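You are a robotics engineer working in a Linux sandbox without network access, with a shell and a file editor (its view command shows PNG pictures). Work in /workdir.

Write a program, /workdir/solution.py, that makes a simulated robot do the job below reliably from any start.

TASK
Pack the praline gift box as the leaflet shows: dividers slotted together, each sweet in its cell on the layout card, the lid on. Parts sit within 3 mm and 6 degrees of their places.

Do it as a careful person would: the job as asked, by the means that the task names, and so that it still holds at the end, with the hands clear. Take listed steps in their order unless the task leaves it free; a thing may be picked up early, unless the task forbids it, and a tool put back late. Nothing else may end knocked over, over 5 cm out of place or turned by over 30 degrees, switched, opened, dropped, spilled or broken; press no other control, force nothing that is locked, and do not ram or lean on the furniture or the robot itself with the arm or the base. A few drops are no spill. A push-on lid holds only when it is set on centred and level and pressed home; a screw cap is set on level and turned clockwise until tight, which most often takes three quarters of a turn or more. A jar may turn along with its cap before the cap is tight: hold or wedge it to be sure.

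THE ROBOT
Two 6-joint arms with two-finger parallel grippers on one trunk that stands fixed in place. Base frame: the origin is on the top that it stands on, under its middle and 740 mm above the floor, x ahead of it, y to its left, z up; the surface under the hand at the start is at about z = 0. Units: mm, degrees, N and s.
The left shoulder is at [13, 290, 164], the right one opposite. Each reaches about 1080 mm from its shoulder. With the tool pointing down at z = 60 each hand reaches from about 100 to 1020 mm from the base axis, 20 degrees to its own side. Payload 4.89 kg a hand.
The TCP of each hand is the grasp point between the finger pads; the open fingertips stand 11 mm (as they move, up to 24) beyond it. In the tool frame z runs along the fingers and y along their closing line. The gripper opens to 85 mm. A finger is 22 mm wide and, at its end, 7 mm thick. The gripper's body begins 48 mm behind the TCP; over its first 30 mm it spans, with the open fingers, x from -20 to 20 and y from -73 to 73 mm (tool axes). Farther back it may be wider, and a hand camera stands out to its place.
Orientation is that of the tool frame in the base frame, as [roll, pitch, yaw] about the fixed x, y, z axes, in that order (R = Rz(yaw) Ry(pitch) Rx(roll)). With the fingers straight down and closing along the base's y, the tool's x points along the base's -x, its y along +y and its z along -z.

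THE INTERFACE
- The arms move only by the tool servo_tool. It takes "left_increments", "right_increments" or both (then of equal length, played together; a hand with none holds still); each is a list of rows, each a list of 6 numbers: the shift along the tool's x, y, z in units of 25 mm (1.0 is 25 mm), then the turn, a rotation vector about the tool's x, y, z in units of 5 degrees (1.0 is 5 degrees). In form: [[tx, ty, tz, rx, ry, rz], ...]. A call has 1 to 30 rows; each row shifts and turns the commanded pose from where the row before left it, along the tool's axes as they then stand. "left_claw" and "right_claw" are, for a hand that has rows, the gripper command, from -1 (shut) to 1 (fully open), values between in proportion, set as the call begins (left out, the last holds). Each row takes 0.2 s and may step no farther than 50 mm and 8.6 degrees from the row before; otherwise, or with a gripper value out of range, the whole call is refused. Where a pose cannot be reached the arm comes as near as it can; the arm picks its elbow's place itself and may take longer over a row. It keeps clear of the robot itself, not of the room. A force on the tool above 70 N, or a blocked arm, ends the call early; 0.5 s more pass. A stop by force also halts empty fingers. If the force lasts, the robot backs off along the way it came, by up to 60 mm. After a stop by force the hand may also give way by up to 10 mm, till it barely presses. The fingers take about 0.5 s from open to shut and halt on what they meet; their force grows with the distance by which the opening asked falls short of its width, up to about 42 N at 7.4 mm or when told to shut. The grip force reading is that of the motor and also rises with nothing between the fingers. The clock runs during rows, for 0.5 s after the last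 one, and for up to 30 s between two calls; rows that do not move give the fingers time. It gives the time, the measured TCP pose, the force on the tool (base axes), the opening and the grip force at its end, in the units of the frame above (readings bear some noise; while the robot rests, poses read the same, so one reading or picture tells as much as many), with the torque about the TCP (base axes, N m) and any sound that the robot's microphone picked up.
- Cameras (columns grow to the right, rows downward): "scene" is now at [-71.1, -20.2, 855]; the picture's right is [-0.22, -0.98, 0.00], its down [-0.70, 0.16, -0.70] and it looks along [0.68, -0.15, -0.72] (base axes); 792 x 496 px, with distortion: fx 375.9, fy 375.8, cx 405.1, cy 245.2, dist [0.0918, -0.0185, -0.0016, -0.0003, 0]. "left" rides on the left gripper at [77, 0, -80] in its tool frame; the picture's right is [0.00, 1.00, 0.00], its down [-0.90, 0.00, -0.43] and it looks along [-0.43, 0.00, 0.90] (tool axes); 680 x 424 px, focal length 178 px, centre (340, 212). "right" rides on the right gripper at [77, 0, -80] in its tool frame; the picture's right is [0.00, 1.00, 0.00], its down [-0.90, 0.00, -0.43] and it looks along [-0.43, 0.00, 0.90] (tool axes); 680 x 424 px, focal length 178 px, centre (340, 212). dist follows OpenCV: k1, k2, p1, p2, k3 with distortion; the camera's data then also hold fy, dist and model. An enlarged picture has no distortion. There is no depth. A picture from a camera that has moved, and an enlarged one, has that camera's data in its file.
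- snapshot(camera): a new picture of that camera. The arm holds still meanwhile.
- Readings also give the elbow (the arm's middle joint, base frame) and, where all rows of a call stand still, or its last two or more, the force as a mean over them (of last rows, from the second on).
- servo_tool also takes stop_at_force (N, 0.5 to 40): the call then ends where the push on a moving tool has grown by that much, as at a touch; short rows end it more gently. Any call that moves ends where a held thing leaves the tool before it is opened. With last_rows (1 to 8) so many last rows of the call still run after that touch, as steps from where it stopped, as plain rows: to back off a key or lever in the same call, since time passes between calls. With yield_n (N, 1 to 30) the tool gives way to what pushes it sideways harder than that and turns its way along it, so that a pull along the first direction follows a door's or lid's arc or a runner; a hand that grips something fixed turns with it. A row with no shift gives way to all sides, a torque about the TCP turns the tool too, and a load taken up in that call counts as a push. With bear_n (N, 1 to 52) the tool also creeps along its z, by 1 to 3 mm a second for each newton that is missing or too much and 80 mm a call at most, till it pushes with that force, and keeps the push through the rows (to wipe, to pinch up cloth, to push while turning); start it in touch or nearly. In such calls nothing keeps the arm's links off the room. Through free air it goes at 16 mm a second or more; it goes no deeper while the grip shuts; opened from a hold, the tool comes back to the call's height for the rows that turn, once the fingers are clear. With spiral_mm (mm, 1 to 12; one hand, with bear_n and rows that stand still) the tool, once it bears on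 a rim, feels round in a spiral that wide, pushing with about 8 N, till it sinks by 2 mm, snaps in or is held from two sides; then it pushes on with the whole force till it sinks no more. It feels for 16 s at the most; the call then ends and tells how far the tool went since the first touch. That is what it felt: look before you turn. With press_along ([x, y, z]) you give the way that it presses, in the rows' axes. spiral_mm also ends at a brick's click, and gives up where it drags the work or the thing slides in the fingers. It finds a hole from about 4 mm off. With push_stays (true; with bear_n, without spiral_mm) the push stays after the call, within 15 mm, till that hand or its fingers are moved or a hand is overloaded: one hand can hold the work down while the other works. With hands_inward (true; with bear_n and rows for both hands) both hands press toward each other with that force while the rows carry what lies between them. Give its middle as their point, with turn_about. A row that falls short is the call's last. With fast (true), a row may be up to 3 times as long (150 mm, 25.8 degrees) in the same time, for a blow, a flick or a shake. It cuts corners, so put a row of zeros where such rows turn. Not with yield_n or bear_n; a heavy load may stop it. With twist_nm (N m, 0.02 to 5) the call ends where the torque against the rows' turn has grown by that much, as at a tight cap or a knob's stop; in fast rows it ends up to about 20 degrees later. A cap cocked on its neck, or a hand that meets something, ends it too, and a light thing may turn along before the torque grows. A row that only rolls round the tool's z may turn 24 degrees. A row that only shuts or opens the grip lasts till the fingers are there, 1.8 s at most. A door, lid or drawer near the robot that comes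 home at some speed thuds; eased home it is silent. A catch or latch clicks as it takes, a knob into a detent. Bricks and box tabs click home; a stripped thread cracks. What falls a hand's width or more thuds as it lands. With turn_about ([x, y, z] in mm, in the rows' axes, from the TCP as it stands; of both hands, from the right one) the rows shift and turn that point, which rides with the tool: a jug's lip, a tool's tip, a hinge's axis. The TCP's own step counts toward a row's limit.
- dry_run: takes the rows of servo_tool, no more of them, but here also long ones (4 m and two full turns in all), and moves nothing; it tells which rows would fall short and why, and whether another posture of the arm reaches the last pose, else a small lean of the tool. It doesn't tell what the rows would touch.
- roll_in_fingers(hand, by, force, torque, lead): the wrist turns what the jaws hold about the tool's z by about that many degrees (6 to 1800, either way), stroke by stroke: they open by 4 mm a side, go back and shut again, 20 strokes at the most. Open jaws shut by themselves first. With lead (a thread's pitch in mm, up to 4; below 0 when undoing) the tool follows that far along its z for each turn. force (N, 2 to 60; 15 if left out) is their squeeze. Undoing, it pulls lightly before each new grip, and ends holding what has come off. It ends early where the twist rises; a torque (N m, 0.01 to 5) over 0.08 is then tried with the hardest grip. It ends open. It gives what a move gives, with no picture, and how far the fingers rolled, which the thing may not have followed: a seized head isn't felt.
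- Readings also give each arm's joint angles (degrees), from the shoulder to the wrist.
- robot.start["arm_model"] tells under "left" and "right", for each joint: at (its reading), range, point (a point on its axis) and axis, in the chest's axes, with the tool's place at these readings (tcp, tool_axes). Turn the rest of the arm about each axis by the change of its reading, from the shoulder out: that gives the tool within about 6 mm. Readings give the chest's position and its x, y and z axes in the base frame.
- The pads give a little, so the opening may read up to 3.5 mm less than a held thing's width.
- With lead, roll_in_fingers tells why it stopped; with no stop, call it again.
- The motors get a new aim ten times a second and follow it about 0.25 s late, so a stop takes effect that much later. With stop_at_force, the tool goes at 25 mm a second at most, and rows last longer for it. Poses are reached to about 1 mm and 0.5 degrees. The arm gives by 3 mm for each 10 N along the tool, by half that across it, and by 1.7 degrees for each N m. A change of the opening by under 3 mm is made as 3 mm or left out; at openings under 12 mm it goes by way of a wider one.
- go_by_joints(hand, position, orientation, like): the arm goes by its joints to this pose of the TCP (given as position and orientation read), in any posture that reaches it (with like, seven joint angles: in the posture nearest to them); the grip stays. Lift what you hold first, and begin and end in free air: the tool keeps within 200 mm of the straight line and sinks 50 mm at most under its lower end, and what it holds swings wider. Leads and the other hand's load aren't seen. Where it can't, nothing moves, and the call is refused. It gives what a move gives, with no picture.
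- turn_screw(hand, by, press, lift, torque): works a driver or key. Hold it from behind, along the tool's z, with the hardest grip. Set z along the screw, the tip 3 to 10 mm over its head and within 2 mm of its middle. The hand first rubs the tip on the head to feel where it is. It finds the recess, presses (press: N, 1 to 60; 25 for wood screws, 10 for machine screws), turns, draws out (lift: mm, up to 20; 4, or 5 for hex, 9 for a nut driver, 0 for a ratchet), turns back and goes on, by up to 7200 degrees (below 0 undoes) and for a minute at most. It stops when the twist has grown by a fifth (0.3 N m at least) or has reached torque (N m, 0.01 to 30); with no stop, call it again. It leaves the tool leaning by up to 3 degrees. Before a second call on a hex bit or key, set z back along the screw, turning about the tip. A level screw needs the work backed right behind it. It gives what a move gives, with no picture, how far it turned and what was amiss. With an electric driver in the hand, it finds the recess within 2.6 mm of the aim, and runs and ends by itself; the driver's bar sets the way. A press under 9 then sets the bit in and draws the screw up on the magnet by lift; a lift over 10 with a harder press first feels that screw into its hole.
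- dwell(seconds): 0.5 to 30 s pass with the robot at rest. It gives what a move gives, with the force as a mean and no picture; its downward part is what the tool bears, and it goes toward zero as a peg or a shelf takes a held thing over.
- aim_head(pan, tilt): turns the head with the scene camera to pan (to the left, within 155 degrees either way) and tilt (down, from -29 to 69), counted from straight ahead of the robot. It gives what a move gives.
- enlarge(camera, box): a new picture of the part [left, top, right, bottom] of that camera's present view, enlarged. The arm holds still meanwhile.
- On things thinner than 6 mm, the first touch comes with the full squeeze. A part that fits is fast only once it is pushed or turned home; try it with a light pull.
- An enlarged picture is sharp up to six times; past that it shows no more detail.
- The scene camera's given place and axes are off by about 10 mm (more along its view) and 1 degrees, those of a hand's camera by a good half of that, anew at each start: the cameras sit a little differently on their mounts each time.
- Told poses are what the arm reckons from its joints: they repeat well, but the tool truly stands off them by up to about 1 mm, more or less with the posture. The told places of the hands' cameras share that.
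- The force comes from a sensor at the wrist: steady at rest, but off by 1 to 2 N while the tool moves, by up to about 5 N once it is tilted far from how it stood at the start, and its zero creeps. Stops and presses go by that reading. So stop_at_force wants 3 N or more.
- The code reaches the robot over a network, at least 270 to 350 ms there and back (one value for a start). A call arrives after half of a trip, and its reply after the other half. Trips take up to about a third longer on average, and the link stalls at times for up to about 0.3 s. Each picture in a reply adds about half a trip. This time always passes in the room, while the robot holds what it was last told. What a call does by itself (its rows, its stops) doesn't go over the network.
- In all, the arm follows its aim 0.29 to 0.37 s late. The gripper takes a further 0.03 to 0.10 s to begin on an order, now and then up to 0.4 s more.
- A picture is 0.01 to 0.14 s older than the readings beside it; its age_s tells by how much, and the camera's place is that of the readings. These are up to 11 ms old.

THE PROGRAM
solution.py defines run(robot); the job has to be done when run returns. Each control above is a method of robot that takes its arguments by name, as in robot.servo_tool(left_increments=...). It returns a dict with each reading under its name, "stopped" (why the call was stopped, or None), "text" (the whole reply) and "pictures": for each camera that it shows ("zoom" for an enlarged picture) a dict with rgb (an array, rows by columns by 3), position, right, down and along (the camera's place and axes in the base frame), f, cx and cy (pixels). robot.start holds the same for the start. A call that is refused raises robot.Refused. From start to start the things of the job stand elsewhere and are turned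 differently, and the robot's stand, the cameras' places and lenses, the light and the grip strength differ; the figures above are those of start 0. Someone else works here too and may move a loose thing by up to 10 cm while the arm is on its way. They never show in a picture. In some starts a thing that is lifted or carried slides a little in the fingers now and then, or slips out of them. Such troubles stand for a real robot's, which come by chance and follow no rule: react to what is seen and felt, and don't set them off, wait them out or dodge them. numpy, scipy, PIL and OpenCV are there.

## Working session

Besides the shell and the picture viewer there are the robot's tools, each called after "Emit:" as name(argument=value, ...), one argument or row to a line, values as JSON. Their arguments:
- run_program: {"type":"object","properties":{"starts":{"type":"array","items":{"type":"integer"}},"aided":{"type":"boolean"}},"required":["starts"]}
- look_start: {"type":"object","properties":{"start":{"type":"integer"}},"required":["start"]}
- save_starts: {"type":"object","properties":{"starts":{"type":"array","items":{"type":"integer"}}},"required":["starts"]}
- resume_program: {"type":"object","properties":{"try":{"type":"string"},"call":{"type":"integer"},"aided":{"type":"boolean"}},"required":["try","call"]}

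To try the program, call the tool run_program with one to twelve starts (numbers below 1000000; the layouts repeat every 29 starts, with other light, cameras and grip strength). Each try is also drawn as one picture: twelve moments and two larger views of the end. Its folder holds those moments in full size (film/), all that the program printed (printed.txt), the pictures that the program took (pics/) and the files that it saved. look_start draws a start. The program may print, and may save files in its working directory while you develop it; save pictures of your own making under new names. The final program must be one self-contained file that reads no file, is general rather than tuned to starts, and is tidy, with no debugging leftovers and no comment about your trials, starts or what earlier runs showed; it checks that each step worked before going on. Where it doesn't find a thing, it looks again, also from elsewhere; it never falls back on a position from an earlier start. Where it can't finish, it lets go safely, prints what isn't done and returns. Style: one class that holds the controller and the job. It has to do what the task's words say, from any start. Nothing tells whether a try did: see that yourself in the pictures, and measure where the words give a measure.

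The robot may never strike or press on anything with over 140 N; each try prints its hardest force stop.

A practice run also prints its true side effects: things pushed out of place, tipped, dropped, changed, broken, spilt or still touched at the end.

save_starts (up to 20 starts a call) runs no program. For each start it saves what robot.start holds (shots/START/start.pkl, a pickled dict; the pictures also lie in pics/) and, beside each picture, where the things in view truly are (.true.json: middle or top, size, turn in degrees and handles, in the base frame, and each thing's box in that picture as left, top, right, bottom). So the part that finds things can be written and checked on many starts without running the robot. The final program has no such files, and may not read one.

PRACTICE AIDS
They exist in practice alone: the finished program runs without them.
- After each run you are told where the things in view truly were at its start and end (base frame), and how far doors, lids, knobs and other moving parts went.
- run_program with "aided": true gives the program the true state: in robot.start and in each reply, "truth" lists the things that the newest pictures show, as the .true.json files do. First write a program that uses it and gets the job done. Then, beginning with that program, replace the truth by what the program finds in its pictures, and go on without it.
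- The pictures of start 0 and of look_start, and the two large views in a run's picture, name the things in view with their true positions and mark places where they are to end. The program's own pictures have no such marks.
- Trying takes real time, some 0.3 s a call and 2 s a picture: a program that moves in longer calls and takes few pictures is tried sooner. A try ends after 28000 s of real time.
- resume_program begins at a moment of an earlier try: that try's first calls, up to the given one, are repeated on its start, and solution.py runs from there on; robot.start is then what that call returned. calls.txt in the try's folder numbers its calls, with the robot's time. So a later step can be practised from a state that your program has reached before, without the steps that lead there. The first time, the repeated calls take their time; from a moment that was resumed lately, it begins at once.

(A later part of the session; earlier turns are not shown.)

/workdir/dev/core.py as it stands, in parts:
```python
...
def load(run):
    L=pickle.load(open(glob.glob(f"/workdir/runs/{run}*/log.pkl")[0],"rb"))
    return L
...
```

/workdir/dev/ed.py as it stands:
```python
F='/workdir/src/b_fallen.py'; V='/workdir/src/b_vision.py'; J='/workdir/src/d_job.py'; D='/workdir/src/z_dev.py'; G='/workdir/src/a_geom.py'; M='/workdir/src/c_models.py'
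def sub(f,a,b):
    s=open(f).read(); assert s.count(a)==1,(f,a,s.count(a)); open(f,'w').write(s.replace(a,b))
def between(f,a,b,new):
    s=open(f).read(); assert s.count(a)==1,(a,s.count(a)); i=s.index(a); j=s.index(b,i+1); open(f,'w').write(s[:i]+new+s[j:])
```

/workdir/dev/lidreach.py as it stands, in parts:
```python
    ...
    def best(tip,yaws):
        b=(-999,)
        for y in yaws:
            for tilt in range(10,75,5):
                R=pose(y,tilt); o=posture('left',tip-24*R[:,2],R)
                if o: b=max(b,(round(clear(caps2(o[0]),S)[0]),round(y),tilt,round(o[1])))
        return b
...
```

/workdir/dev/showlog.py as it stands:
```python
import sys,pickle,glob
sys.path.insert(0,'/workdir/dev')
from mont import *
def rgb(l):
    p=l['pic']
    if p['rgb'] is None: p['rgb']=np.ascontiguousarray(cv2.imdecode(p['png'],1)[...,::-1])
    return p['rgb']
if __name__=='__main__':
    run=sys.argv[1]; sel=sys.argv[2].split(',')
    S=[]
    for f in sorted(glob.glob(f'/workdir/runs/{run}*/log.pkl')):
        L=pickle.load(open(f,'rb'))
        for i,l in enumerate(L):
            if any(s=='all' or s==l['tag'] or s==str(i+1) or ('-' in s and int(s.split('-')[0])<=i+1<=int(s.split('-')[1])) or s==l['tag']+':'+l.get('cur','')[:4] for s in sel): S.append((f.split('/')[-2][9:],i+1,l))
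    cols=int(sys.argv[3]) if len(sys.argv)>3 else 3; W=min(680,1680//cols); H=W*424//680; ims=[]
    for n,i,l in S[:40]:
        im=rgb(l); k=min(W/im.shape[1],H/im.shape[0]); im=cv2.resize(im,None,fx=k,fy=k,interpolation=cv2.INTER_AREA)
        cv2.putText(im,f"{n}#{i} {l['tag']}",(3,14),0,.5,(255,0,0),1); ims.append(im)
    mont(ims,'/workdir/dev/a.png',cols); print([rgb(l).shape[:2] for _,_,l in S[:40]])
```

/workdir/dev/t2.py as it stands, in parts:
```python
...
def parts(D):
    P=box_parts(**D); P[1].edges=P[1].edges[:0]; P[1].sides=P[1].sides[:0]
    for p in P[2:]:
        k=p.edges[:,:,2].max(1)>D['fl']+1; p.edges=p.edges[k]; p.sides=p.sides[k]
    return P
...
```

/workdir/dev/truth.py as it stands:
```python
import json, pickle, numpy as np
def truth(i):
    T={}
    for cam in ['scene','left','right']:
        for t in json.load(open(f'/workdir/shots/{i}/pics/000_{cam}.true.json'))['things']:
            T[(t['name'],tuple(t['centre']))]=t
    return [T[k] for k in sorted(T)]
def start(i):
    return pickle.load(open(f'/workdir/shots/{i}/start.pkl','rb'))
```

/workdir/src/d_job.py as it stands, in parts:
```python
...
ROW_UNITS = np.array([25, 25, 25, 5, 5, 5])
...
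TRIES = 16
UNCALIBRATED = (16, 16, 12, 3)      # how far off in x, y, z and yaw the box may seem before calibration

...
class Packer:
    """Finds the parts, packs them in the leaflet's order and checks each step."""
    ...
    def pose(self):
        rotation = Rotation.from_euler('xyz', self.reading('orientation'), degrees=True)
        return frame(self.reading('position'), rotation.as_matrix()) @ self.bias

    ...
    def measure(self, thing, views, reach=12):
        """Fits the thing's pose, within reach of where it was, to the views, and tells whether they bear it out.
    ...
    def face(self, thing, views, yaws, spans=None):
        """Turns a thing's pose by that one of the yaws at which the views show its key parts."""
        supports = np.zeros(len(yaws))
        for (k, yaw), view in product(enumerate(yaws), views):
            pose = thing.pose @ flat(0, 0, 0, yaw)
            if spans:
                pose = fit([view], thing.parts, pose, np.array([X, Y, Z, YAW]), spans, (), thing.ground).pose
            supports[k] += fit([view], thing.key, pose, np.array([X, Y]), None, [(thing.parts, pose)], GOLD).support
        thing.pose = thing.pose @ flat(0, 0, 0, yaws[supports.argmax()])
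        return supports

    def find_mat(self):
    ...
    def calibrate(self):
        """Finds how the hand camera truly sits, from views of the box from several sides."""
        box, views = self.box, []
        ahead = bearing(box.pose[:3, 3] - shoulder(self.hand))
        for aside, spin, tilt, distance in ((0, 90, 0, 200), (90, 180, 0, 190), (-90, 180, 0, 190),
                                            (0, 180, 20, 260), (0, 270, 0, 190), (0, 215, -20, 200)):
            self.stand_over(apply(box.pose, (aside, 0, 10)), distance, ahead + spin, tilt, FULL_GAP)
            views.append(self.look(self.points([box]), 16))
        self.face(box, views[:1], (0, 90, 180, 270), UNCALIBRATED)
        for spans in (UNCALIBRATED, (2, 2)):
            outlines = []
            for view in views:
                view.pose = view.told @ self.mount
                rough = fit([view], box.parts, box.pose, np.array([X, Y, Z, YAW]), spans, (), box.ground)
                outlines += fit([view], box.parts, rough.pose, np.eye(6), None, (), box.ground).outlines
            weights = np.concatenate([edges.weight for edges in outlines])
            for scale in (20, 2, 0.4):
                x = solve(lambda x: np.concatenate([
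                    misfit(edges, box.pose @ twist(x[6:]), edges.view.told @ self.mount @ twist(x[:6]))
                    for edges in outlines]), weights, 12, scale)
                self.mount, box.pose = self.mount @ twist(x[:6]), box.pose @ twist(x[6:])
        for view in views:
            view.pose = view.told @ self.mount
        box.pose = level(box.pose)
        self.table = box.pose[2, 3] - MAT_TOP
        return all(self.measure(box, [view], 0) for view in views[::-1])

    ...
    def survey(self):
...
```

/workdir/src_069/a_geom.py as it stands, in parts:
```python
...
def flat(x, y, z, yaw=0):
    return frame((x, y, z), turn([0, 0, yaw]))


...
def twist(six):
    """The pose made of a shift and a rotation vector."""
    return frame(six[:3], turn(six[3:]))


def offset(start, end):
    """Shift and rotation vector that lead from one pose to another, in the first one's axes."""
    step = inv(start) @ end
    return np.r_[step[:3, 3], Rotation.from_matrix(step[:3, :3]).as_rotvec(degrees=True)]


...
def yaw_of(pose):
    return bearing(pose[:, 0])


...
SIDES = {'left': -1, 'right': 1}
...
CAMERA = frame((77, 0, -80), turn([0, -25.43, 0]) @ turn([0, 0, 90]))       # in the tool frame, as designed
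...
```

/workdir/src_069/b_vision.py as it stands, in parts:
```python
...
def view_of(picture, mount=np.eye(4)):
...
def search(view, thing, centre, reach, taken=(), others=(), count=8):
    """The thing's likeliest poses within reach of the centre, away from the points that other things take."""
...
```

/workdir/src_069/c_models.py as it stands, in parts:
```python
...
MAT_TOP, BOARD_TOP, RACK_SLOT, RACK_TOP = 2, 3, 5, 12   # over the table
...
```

View /workdir/dev/a.png

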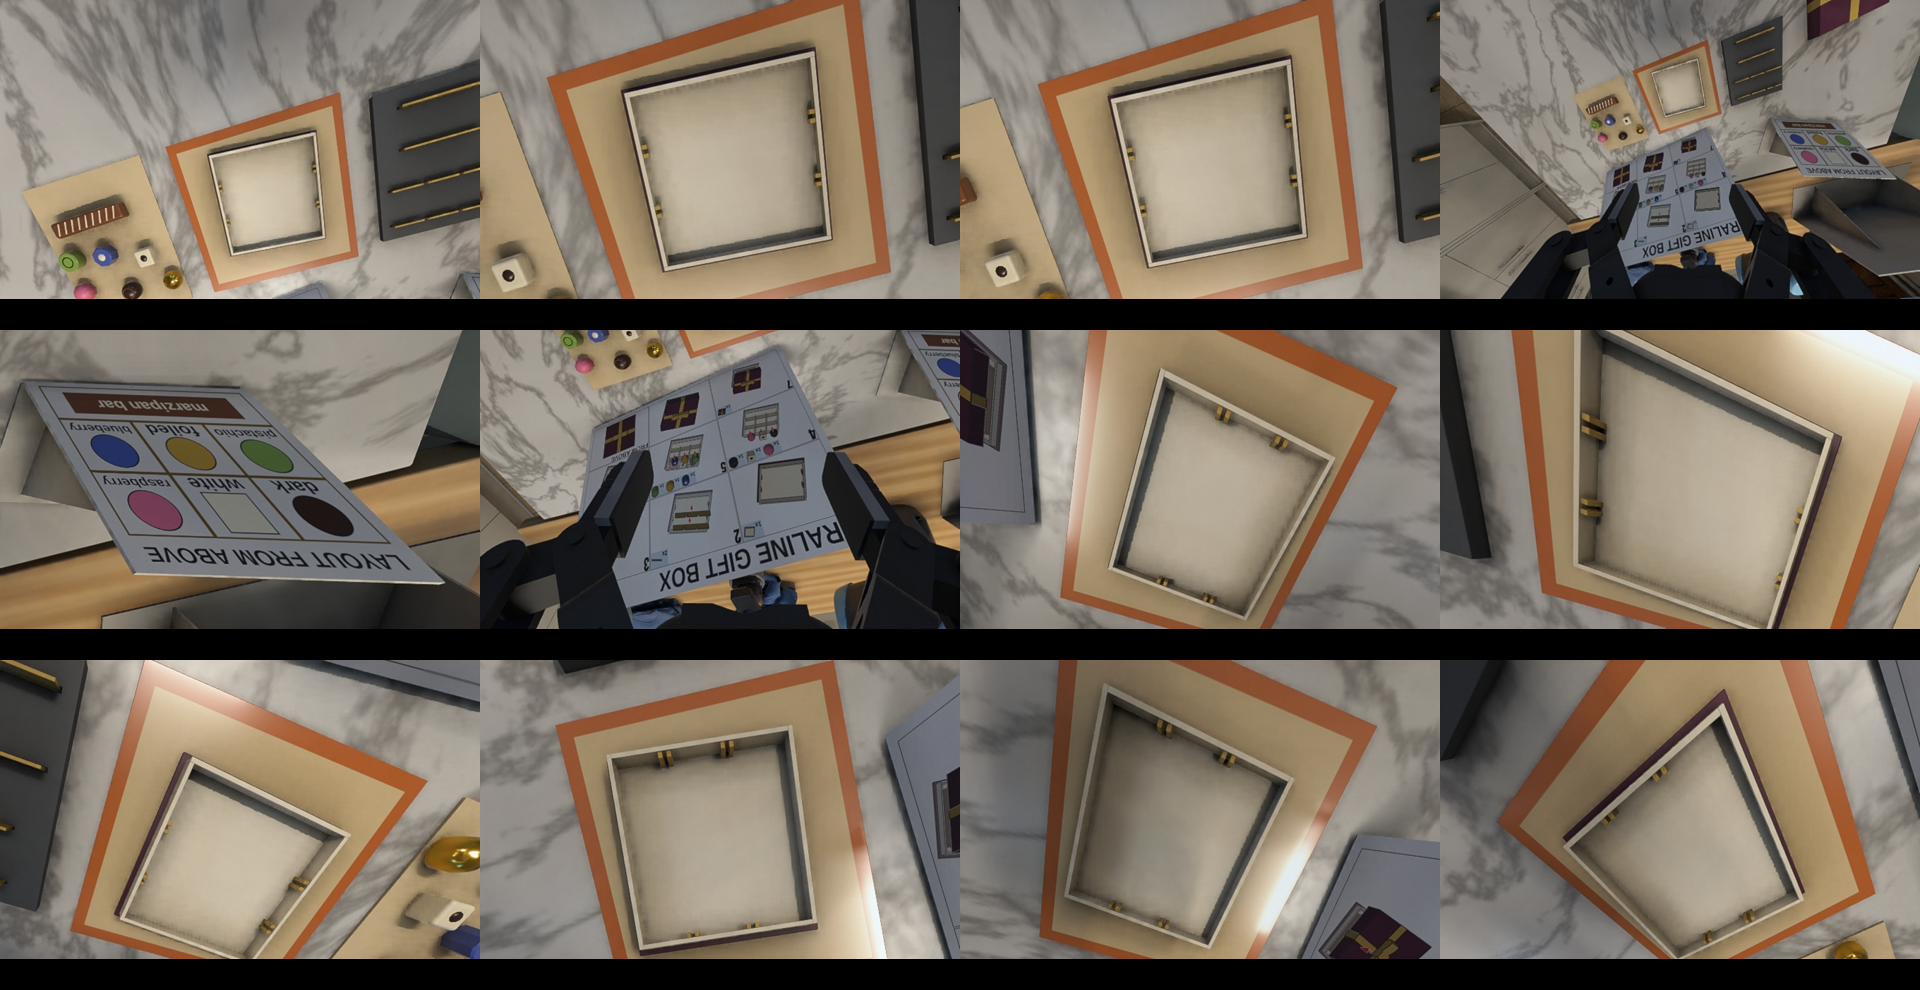

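```bash
cd /workdir/dev; cat > z2.py <<'E'
import sys,json,re
exec(open('core.py').read()); exec(open('/workdir/src/d_job.py').read())
from PIL import Image
def pic(f):
    p=json.load(open(f[:-4]+'.json')); p['rgb']=np.array(Image.open(f).convert('RGB')); return p
class R: start={}
rows={int(l.split()[0]):np.array(l.split('|')[0].split()[1:],float) for l in open('ends070.txt')}
def calviews(n):
    d=f'/workdir/runs/070_start{n}'; calls=[l.split()[3] for l in open(d+'/calls.txt')]
    s=''.join({'servo_tool':'s','enlarge':'e'}.get(c,'x') for c in calls)
    m=re.search('(s+e){6}s',s[13:]); 
    first=s[:13+m.start()].count('e'); fs=sorted(glob.glob(d+'/pics/*zoom.png'))
    return fs[first:first+6], fs[2]
if __name__=='__main__':
  for n in map(int,sys.argv[1:]):
    fs,f0=calviews(n); x,y,a=rows[n]
    p=Packer(R); box=p.box; box.pose=flat(x+2,y-2,MAT_TOP,a); views=[view_of(pic(f)) for f in fs]
    keep=box.pose.copy(); print(n,[f[-12:-9] for f in fs],'far',p.face(box,[view_of(pic(f0))],(0,90,180,270),UNCALIBRATED),end=' ')
    box.pose=keep.copy(); print('first',p.face(box,views[:1],(0,90,180,270),UNCALIBRATED)); box.pose=keep.copy()
    it=iter(views); p.hand='left'; p.stand_over=lambda *a:None; p.look=lambda *a:next(it); real=p.face; p.face=lambda *a:0
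    ok=p.calibrate(); keep=box.pose.copy(); print('   cal',ok,offset(flat(x,y,2,a),keep),offset(np.eye(4),p.mount))
    S=[]
    for v in views: box.pose=keep.copy(); S.append(real(box,[v],(0,180)))
    print('   ',np.array(S).T[0],np.array(S).T[1],np.mean(S,0))
    pickle.dump((keep,p.mount,fs),open(f'/tmp/cal{n}.pkl','wb'))
E
(python3 z2.py 211 210 212 213 214 215 > /tmp/a.txt 2>&1 &  python3 z2.py 216 217 218 219 220 221 > /tmp/b.txt 2>&1; wait); cat /tmp/a.txt /tmp/b.txt
```

```text
211 ['024', '026', '029', '031', '034', '036'] far [0.88 0.   0.4  0.  ] first [0.93 0.03 0.46 0.  ]
   cal True [-0.82  0.13 -1.22  0.    0.    0.16] [-3.92 -6.51 -1.76  0.85 -0.17 -0.42]
    [0.93 0.94 0.97 0.96 0.94 0.97] [0.47 0.45 0.45 0.5  0.49 0.5 ] [0.95 0.48]
210 ['037', '040', '042', '045', '047', '050'] far [0.92 0.   0.48 0.  ] first [0.96 0.   0.48 0.02]
   cal True [-1.17 -0.17 -1.61  0.    0.   -0.02] [ 1.63  0.81 11.96 -0.3   0.24  0.05]
    [0.96 0.91 0.95 0.94 0.97 0.94] [0.48 0.48 0.45 0.46 0.48 0.51] [0.94 0.48]
212 ['023', '026', '028', '031', '034', '036'] far [0.96 0.09 0.48 0.02] first [0.95 0.   0.47 0.05]
   cal True [-0.29  0.81  0.35  0.    0.    0.41] [-1.78  6.14 -1.11 -0.46 -0.33 -0.3 ]
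    [0.95 0.94 0.94 0.97 0.94 0.95] [0.47 0.47 0.46 0.54 0.51 0.49] [0.95 0.49]
213 ['024', '026', '029', '031', '034', '036'] far [0.88 0.   0.44 0.02] first [0.95 0.02 0.48 0.02]
   cal True [1.52 0.06 0.08 0.   0.   0.26] [ 3.17 -1.36  3.63 -0.19  0.31 -0.6 ]
    [0.95 0.87 0.96 0.93 0.94 0.97] [0.48 0.36 0.52 0.5  0.46 0.41] [0.93 0.46]
214 ['024', '026', '029', '031', '034', '036'] far [0.96 0.   0.48 0.2 ] first [0.97 0.   0.45 0.04]
   cal True [-0.23  0.1  -0.53  0.    0.    0.23] [ 5.41 -2.81  4.16  0.16 -0.16 -0.24]
    [0.93 0.96 0.95 0.97 0.94 0.93] [0.45 0.46 0.48 0.52 0.53 0.48] [0.95 0.49]
215 ['023', '025', '028', '030', '033', '035'] far [0.96 0.   0.48 0.02] first [0.92 0.   0.47 0.  ]
   cal True [-0.1  -0.55 -0.09  0.    0.    0.13] [-0.48 -1.49 -4.14  0.2  -0.3   0.21]
    [0.94 0.92 0.95 0.95 0.94 0.97] [0.48 0.47 0.48 0.47 0.51 0.48] [0.95 0.48]
216 ['024', '027', '029', '032', '034', '037'] far [0.92 0.   0.44 0.05] first [0.97 0.05 0.47 0.06]
   cal True [ 0.18 -0.76 -0.48  0.    0.   -0.02] [-3.07 -2.79 -6.2   0.33  0.99  0.27]
    [0.96 0.95 0.95 0.96 0.94 0.97] [0.49 0.48 0.48 0.48 0.45 0.54] [0.95 0.49]
217 ['023', '026', '028', '031', '034', '036'] far [0.89 0.   0.48 0.  ] first [0.92 0.   0.46 0.  ]
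   cal True [ 0.88 -1.89  0.35  0.    0.   -0.03] [2.57 1.43 2.19 0.36 0.3  0.15]
    [0.91 0.89 0.94 0.91 0.95 0.79] [0.48 0.46 0.44 0.45 0.48 0.49] [0.9  0.47]
218 ['024', '027', '029', '032', '034', '037'] far [0.96 0.12 0.44 0.15] first [0.97 0.04 0.48 0.04]
   cal True [ 0.36 -0.19 -1.08  0.    0.   -0.09] [-2.79 -7.03  8.15  0.66 -0.1   0.72]
    [0.96 0.94 0.95 0.96 0.93 0.96] [0.49 0.51 0.48 0.47 0.46 0.46] [0.95 0.48]
219 ['024', '027', '029', '032', '035', '037'] far [0.76 0.05 0.32 0.  ] first [0.95 0.03 0.49 0.01]
   cal True [ 1.39 -0.59 -0.14  0.    0.   -0.59] [-3.71  1.01 -2.36 -0.54  0.18 -0.61]
    [0.95 0.96 0.77 0.96 0.96 0.94] [0.48 0.49 0.45 0.45 0.49 0.51] [0.92 0.48]
220 ['023', '026', '028', '031', '034', '036'] far [0.96 0.05 0.48 0.  ] first [0.94 0.04 0.51 0.06]
   cal True [-0.32 -0.57  1.26  0.    0.    0.28] [-2.87  3.73 -2.46 -0.06 -0.01  0.11]
    [0.93 0.94 0.71 0.95 0.96 0.87] [0.5  0.48 0.45 0.48 0.52 0.49] [0.89 0.49]
221 ['024', '027', '029', '032', '035', '037'] far [0.96 0.   0.48 0.  ] first [0.92 0.05 0.48 0.02]
   cal True [-0.75  0.9   0.18  0.    0.    0.19] [ 2.4   0.87 -7.13 -0.32  0.39  0.27]
    [0.92 0.95 0.92 0.96 0.94 0.82] [0.48 0.49 0.46 0.49 0.49 0.56] [0.92 0.5 ]
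```

```bash
cd /workdir/dev; cat > replay.py <<'E'
import sys,json,re
exec(open('core.py').read()); exec(open('/workdir/src/d_job.py').read())
from PIL import Image
def pic(f):
    p=json.load(open(f[:-4]+'.json')); p['rgb']=np.array(Image.open(f).convert('RGB')); return p
class Done(Exception): pass
class Mock:
    Refused=KeyError
    def __init__(s,d,n,limit):
        s.fs=[f for f in sorted(glob.glob(d+'/pics/*.png'),key=lambda f:int(f.split('/')[-1].split('_')[0])) if '/000_' not in f]; s.limit=limit; s.k=0
        s.start=dict(start(n%29)); s.start['pictures']={c:pic(d+f'/pics/000_{c}.png') for c in('left','right','scene')}
        s.T={h:view_of(s.start['pictures'][h]).told@inv(CAMERA) for h in SIDES}; s.st=dict(s.start); s.upd(); s.start.update(s.st)
    def upd(s):
        for h in SIDES: s.st[h+'_position']=s.T[h][:3,3].tolist(); s.st[h+'_orientation']=Rotation.from_matrix(s.T[h][:3,:3]).as_euler('xyz',degrees=True).tolist()
        s.st['stopped']=None; s.st.pop('pictures',None); return dict(s.st)
    def servo_tool(s,**k):
        for h in SIDES:
            for r in k.get(h+'_increments',[]): s.T[h]=s.T[h]@twist(np.array(r)*ROW_UNITS)
            if h+'_claw' in k: s.st[h+'_finger_gap']=42.5*(k[h+'_claw']+1)
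        return s.upd()
    def nxt(s):
        s.k+=1
        if s.k>s.limit: raise Done
        s.f=s.fs[s.k-1]; return pic(s.f)
    def snapshot(s,camera): return {'pictures':{camera:s.nxt()}}
    def enlarge(s,camera,box):
        p=s.nxt(); e=offset(s.T[camera],view_of(p).told@inv(CAMERA)); print('  pic',s.f[-12:],'off',abs(e).max().round(1)); return {'pictures':{'zoom':p}}
class P(Packer):
    def face(s,t,*a):
        b=t.pose.copy(); r=super().face(t,*a); print('face',t.name,b[:3,3],round(yaw_of(b),1),r,'->',round(yaw_of(t.pose),1)); return r
    def shift(s,t,p):
        super().shift(t,p)
        if t is s.box: print('box',p[:3,3],round(yaw_of(p),1))
    def calibrate(s):
        r=super().calibrate(); print('cal',r,offset(np.eye(4),s.mount),s.box.pose[:3,3],yaw_of(s.box.pose)); return r
if __name__=='__main__':
    n=int(sys.argv[2]); p=P(Mock(f'/workdir/runs/{sys.argv[1]}_start{n}',n,int(sys.argv[3])))
    try: p.survey()
    except Done: pass
E
python3 replay.py 070 211 17
```

```text
  pic 013_zoom.png off 0.9
  pic 014_zoom.png off 0.9
box [ 745.11 -207.25    2.  ] 85.8
  pic 015_zoom.png off 0.9
box [ 745.05 -207.27    2.  ] 85.9
face box [ 745.05 -207.27    2.  ] 85.9 [0.88 0.   0.44 0.  ] -> 85.9
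  pic 018_zoom.png off 0.7
  pic 019_zoom.png off 0.6
  pic 020_zoom.png off 0.6
  pic 024_zoom.png off 1.8
  pic 026_zoom.png off 2.9
  pic 029_zoom.png off 6.0
  pic 031_zoom.png off 7.5Traceback (most recent call last):
  File "/workdir/dev/replay.py", line 38, in <module>
    try: p.survey()
         ~~~~~~~~^^
  File "<string>", line 446, in survey
  File "/workdir/dev/replay.py", line 35, in calibrate
    r=super().calibrate(); print('cal',r,offset(np.eye(4),s.mount),s.box.pose[:3,3],yaw_of(s.box.pose)); return r
  File "<string>", line 387, in calibrate
  File "<string>", line 216, in stand_over
  File "<string>", line 115, in move
Trouble: the arm fell short
```

```bash
cd /workdir/dev; python3 - <<'E'
s=open('replay.py').read()
s=s.replace("class P(Packer):\n","""class P(Packer):
    def follow(s,poses,gap=None,**k):
        s.aim=poses[-1]; s.robot.T[s.hand]=s.aim@inv(s.bias); s.state=s.robot.servo_tool(**({} if gap is None else {s.hand+'_claw':2*gap/85-1}))
""")
open('replay.py','w').write(s)
E
python3 replay.py 070 211 17
```

```text
  pic 013_zoom.png off 0.9
  pic 014_zoom.png off 0.9
box [ 745.11 -207.25    2.  ] 85.8
  pic 015_zoom.png off 0.9
box [ 745.05 -207.27    2.  ] 85.9
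face box [ 745.05 -207.27    2.  ] 85.9 [0.88 0.   0.44 0.  ] -> 85.9
  pic 018_zoom.png off 0.7
  pic 019_zoom.png off 0.6
  pic 020_zoom.png off 0.6
  pic 024_zoom.png off 0.4
  pic 026_zoom.png off 1.8
  pic 029_zoom.png off 2.0
  pic 031_zoom.png off 2.5
  pic 034_zoom.png off 3.3
  pic 036_zoom.png off 3.5
face box [ 745.05 -207.27    2.  ] 85.9 [0.52 0.01 0.6  0.03] -> -94.1
box [ 758.97 -203.86    0.8 ] -93.8
box [ 758.9  -203.83    0.8 ] -93.8
box [ 758.92 -203.8     0.8 ] -93.9
box [ 758.95 -203.77    0.8 ] -93.9
box [ 758.95 -203.72    0.8 ] -93.9
box [ 758.84 -203.81    0.8 ] -93.9
cal True [-3.97 -6.46 -1.75  0.86 -0.16 -0.42] [ 758.84 -203.81    0.8 ] -93.8507134220533
  pic 039_zoom.png off 3.5
  pic 040_zoom.png off 3.5
```

```bash
cd /workdir/dev; cp -r ../src ../src_070; cat > e1.py <<'E'
from ed import *
sub(J,"UNCALIBRATED = (16, 16, 12, 3) ","UNCALIBRATED = (28, 28, 14, 3) ")
sub(J,'''        """Turns a thing's pose by that one of the yaws at which the views show its key parts."""''','''        """Turns a thing's pose by that one of the yaws at which the views show its key parts best."""''')
sub(J,"        return supports\n","        return supports / len(views)\n")
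sub(J,'''"""Finds how the hand camera truly sits, from views of the box from several sides."""''','''"""Finds how the hand camera truly sits, and which way round the box stands, from views all round it."""''')
sub(J,"        return all(self.measure(box, [view], 0) for view in views[::-1])","""        guides_seen = self.face(box, views, (0, 180)).max() > 0.7
        return guides_seen and all(self.measure(box, [view], 0) for view in views[::-1])""")
E
python3 e1.py; grep -n "self.face\|UNCALIB" ../src/*.py; time python3 replay.py 070 211 16
cat > z3.py <<'E'
exec(open('z2.py').read().split("if __name__")[0])
import time
rng=np.random.default_rng(int(sys.argv[1]))
for n in map(int,sys.argv[1:]):
  fs,f0=calviews(n); x,y,a=rows[n]
  for k in range(3):
    h=rng.uniform(0,6.3); r=(12,18,24)[k]
    p=Packer(R); box=p.box; box.pose=flat(x+r*np.cos(h),y+r*np.sin(h),MAT_TOP,a+rng.uniform(-1,1)+rng.choice([0,90,180])); views=[view_of(pic(f)) for f in fs]
    it=iter(views); p.hand='left'; p.stand_over=lambda *a:None; p.look=lambda *a:next(it); t=time.time()
    ok=p.calibrate(); print(n,r,ok,offset(flat(x,y,2,a),box.pose),offset(np.eye(4),p.mount),round(time.time()-t))
E
(timeout 500 python3 z3.py 211 210 212 213 214 215 > /tmp/a.txt 2>&1 &  timeout 500 python3 z3.py 216 217 218 219 220 221 > /tmp/b.txt 2>&1; wait); cat /tmp/a.txt /tmp/b.txt
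```

```text
../src/d_job.py:16:UNCALIBRATED = (28, 28, 14, 3)      # how far off in x, y, z and yaw the box may seem before calibration
../src/d_job.py:389:        self.face(box, views[:1], (0, 90, 180, 270), UNCALIBRATED)
../src/d_job.py:390:        for spans in (UNCALIBRATED, (2, 2)):
../src/d_job.py:406:        guides_seen = self.face(box, views, (0, 180)).max() > 0.7
../src/d_job.py:443:        self.face(self.box, [view], (0, 90, 180, 270), UNCALIBRATED)
../src/d_job.py:570:        if thing.key and not thing.fallen and self.face(thing, views, (0, 180)).max() < 0.4:
  pic 013_zoom.png off 0.9
  pic 014_zoom.png off 0.9
box [ 745.11 -207.25    2.  ] 85.8
  pic 015_zoom.png off 0.9
box [ 745.05 -207.27    2.  ] 85.9
face box [ 745.05 -207.27    2.  ] 85.9 [0.88 0.   0.4  0.  ] -> 85.9
  pic 018_zoom.png off 0.7
  pic 019_zoom.png off 0.6
  pic 020_zoom.png off 0.6
  pic 024_zoom.png off 0.4
  pic 026_zoom.png off 1.8
  pic 029_zoom.png off 2.0
  pic 031_zoom.png off 2.5
  pic 034_zoom.png off 3.3
  pic 036_zoom.png off 3.5
face box [ 745.05 -207.27    2.  ] 85.9 [0.94 0.03 0.48 0.  ] -> 85.9
face box [ 758.89 -203.79    0.79] 86.2 [0.95 0.49] -> 86.2
box [ 758.92 -203.85    0.79] 86.2
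box [ 758.86 -203.84    0.79] 86.2
box [ 758.89 -203.8     0.79] 86.1
box [ 758.91 -203.77    0.79] 86.2
box [ 758.92 -203.7     0.79] 86.1
box [ 758.81 -203.8     0.79] 86.2
cal True [-3.92 -6.51 -1.76  0.85 -0.17 -0.42] [ 758.81 -203.8     0.79] 86.15810550874488
  pic 039_zoom.png off 164.7
real	0m44.478s
user	1m5.040s
sys	0m0.375s
```

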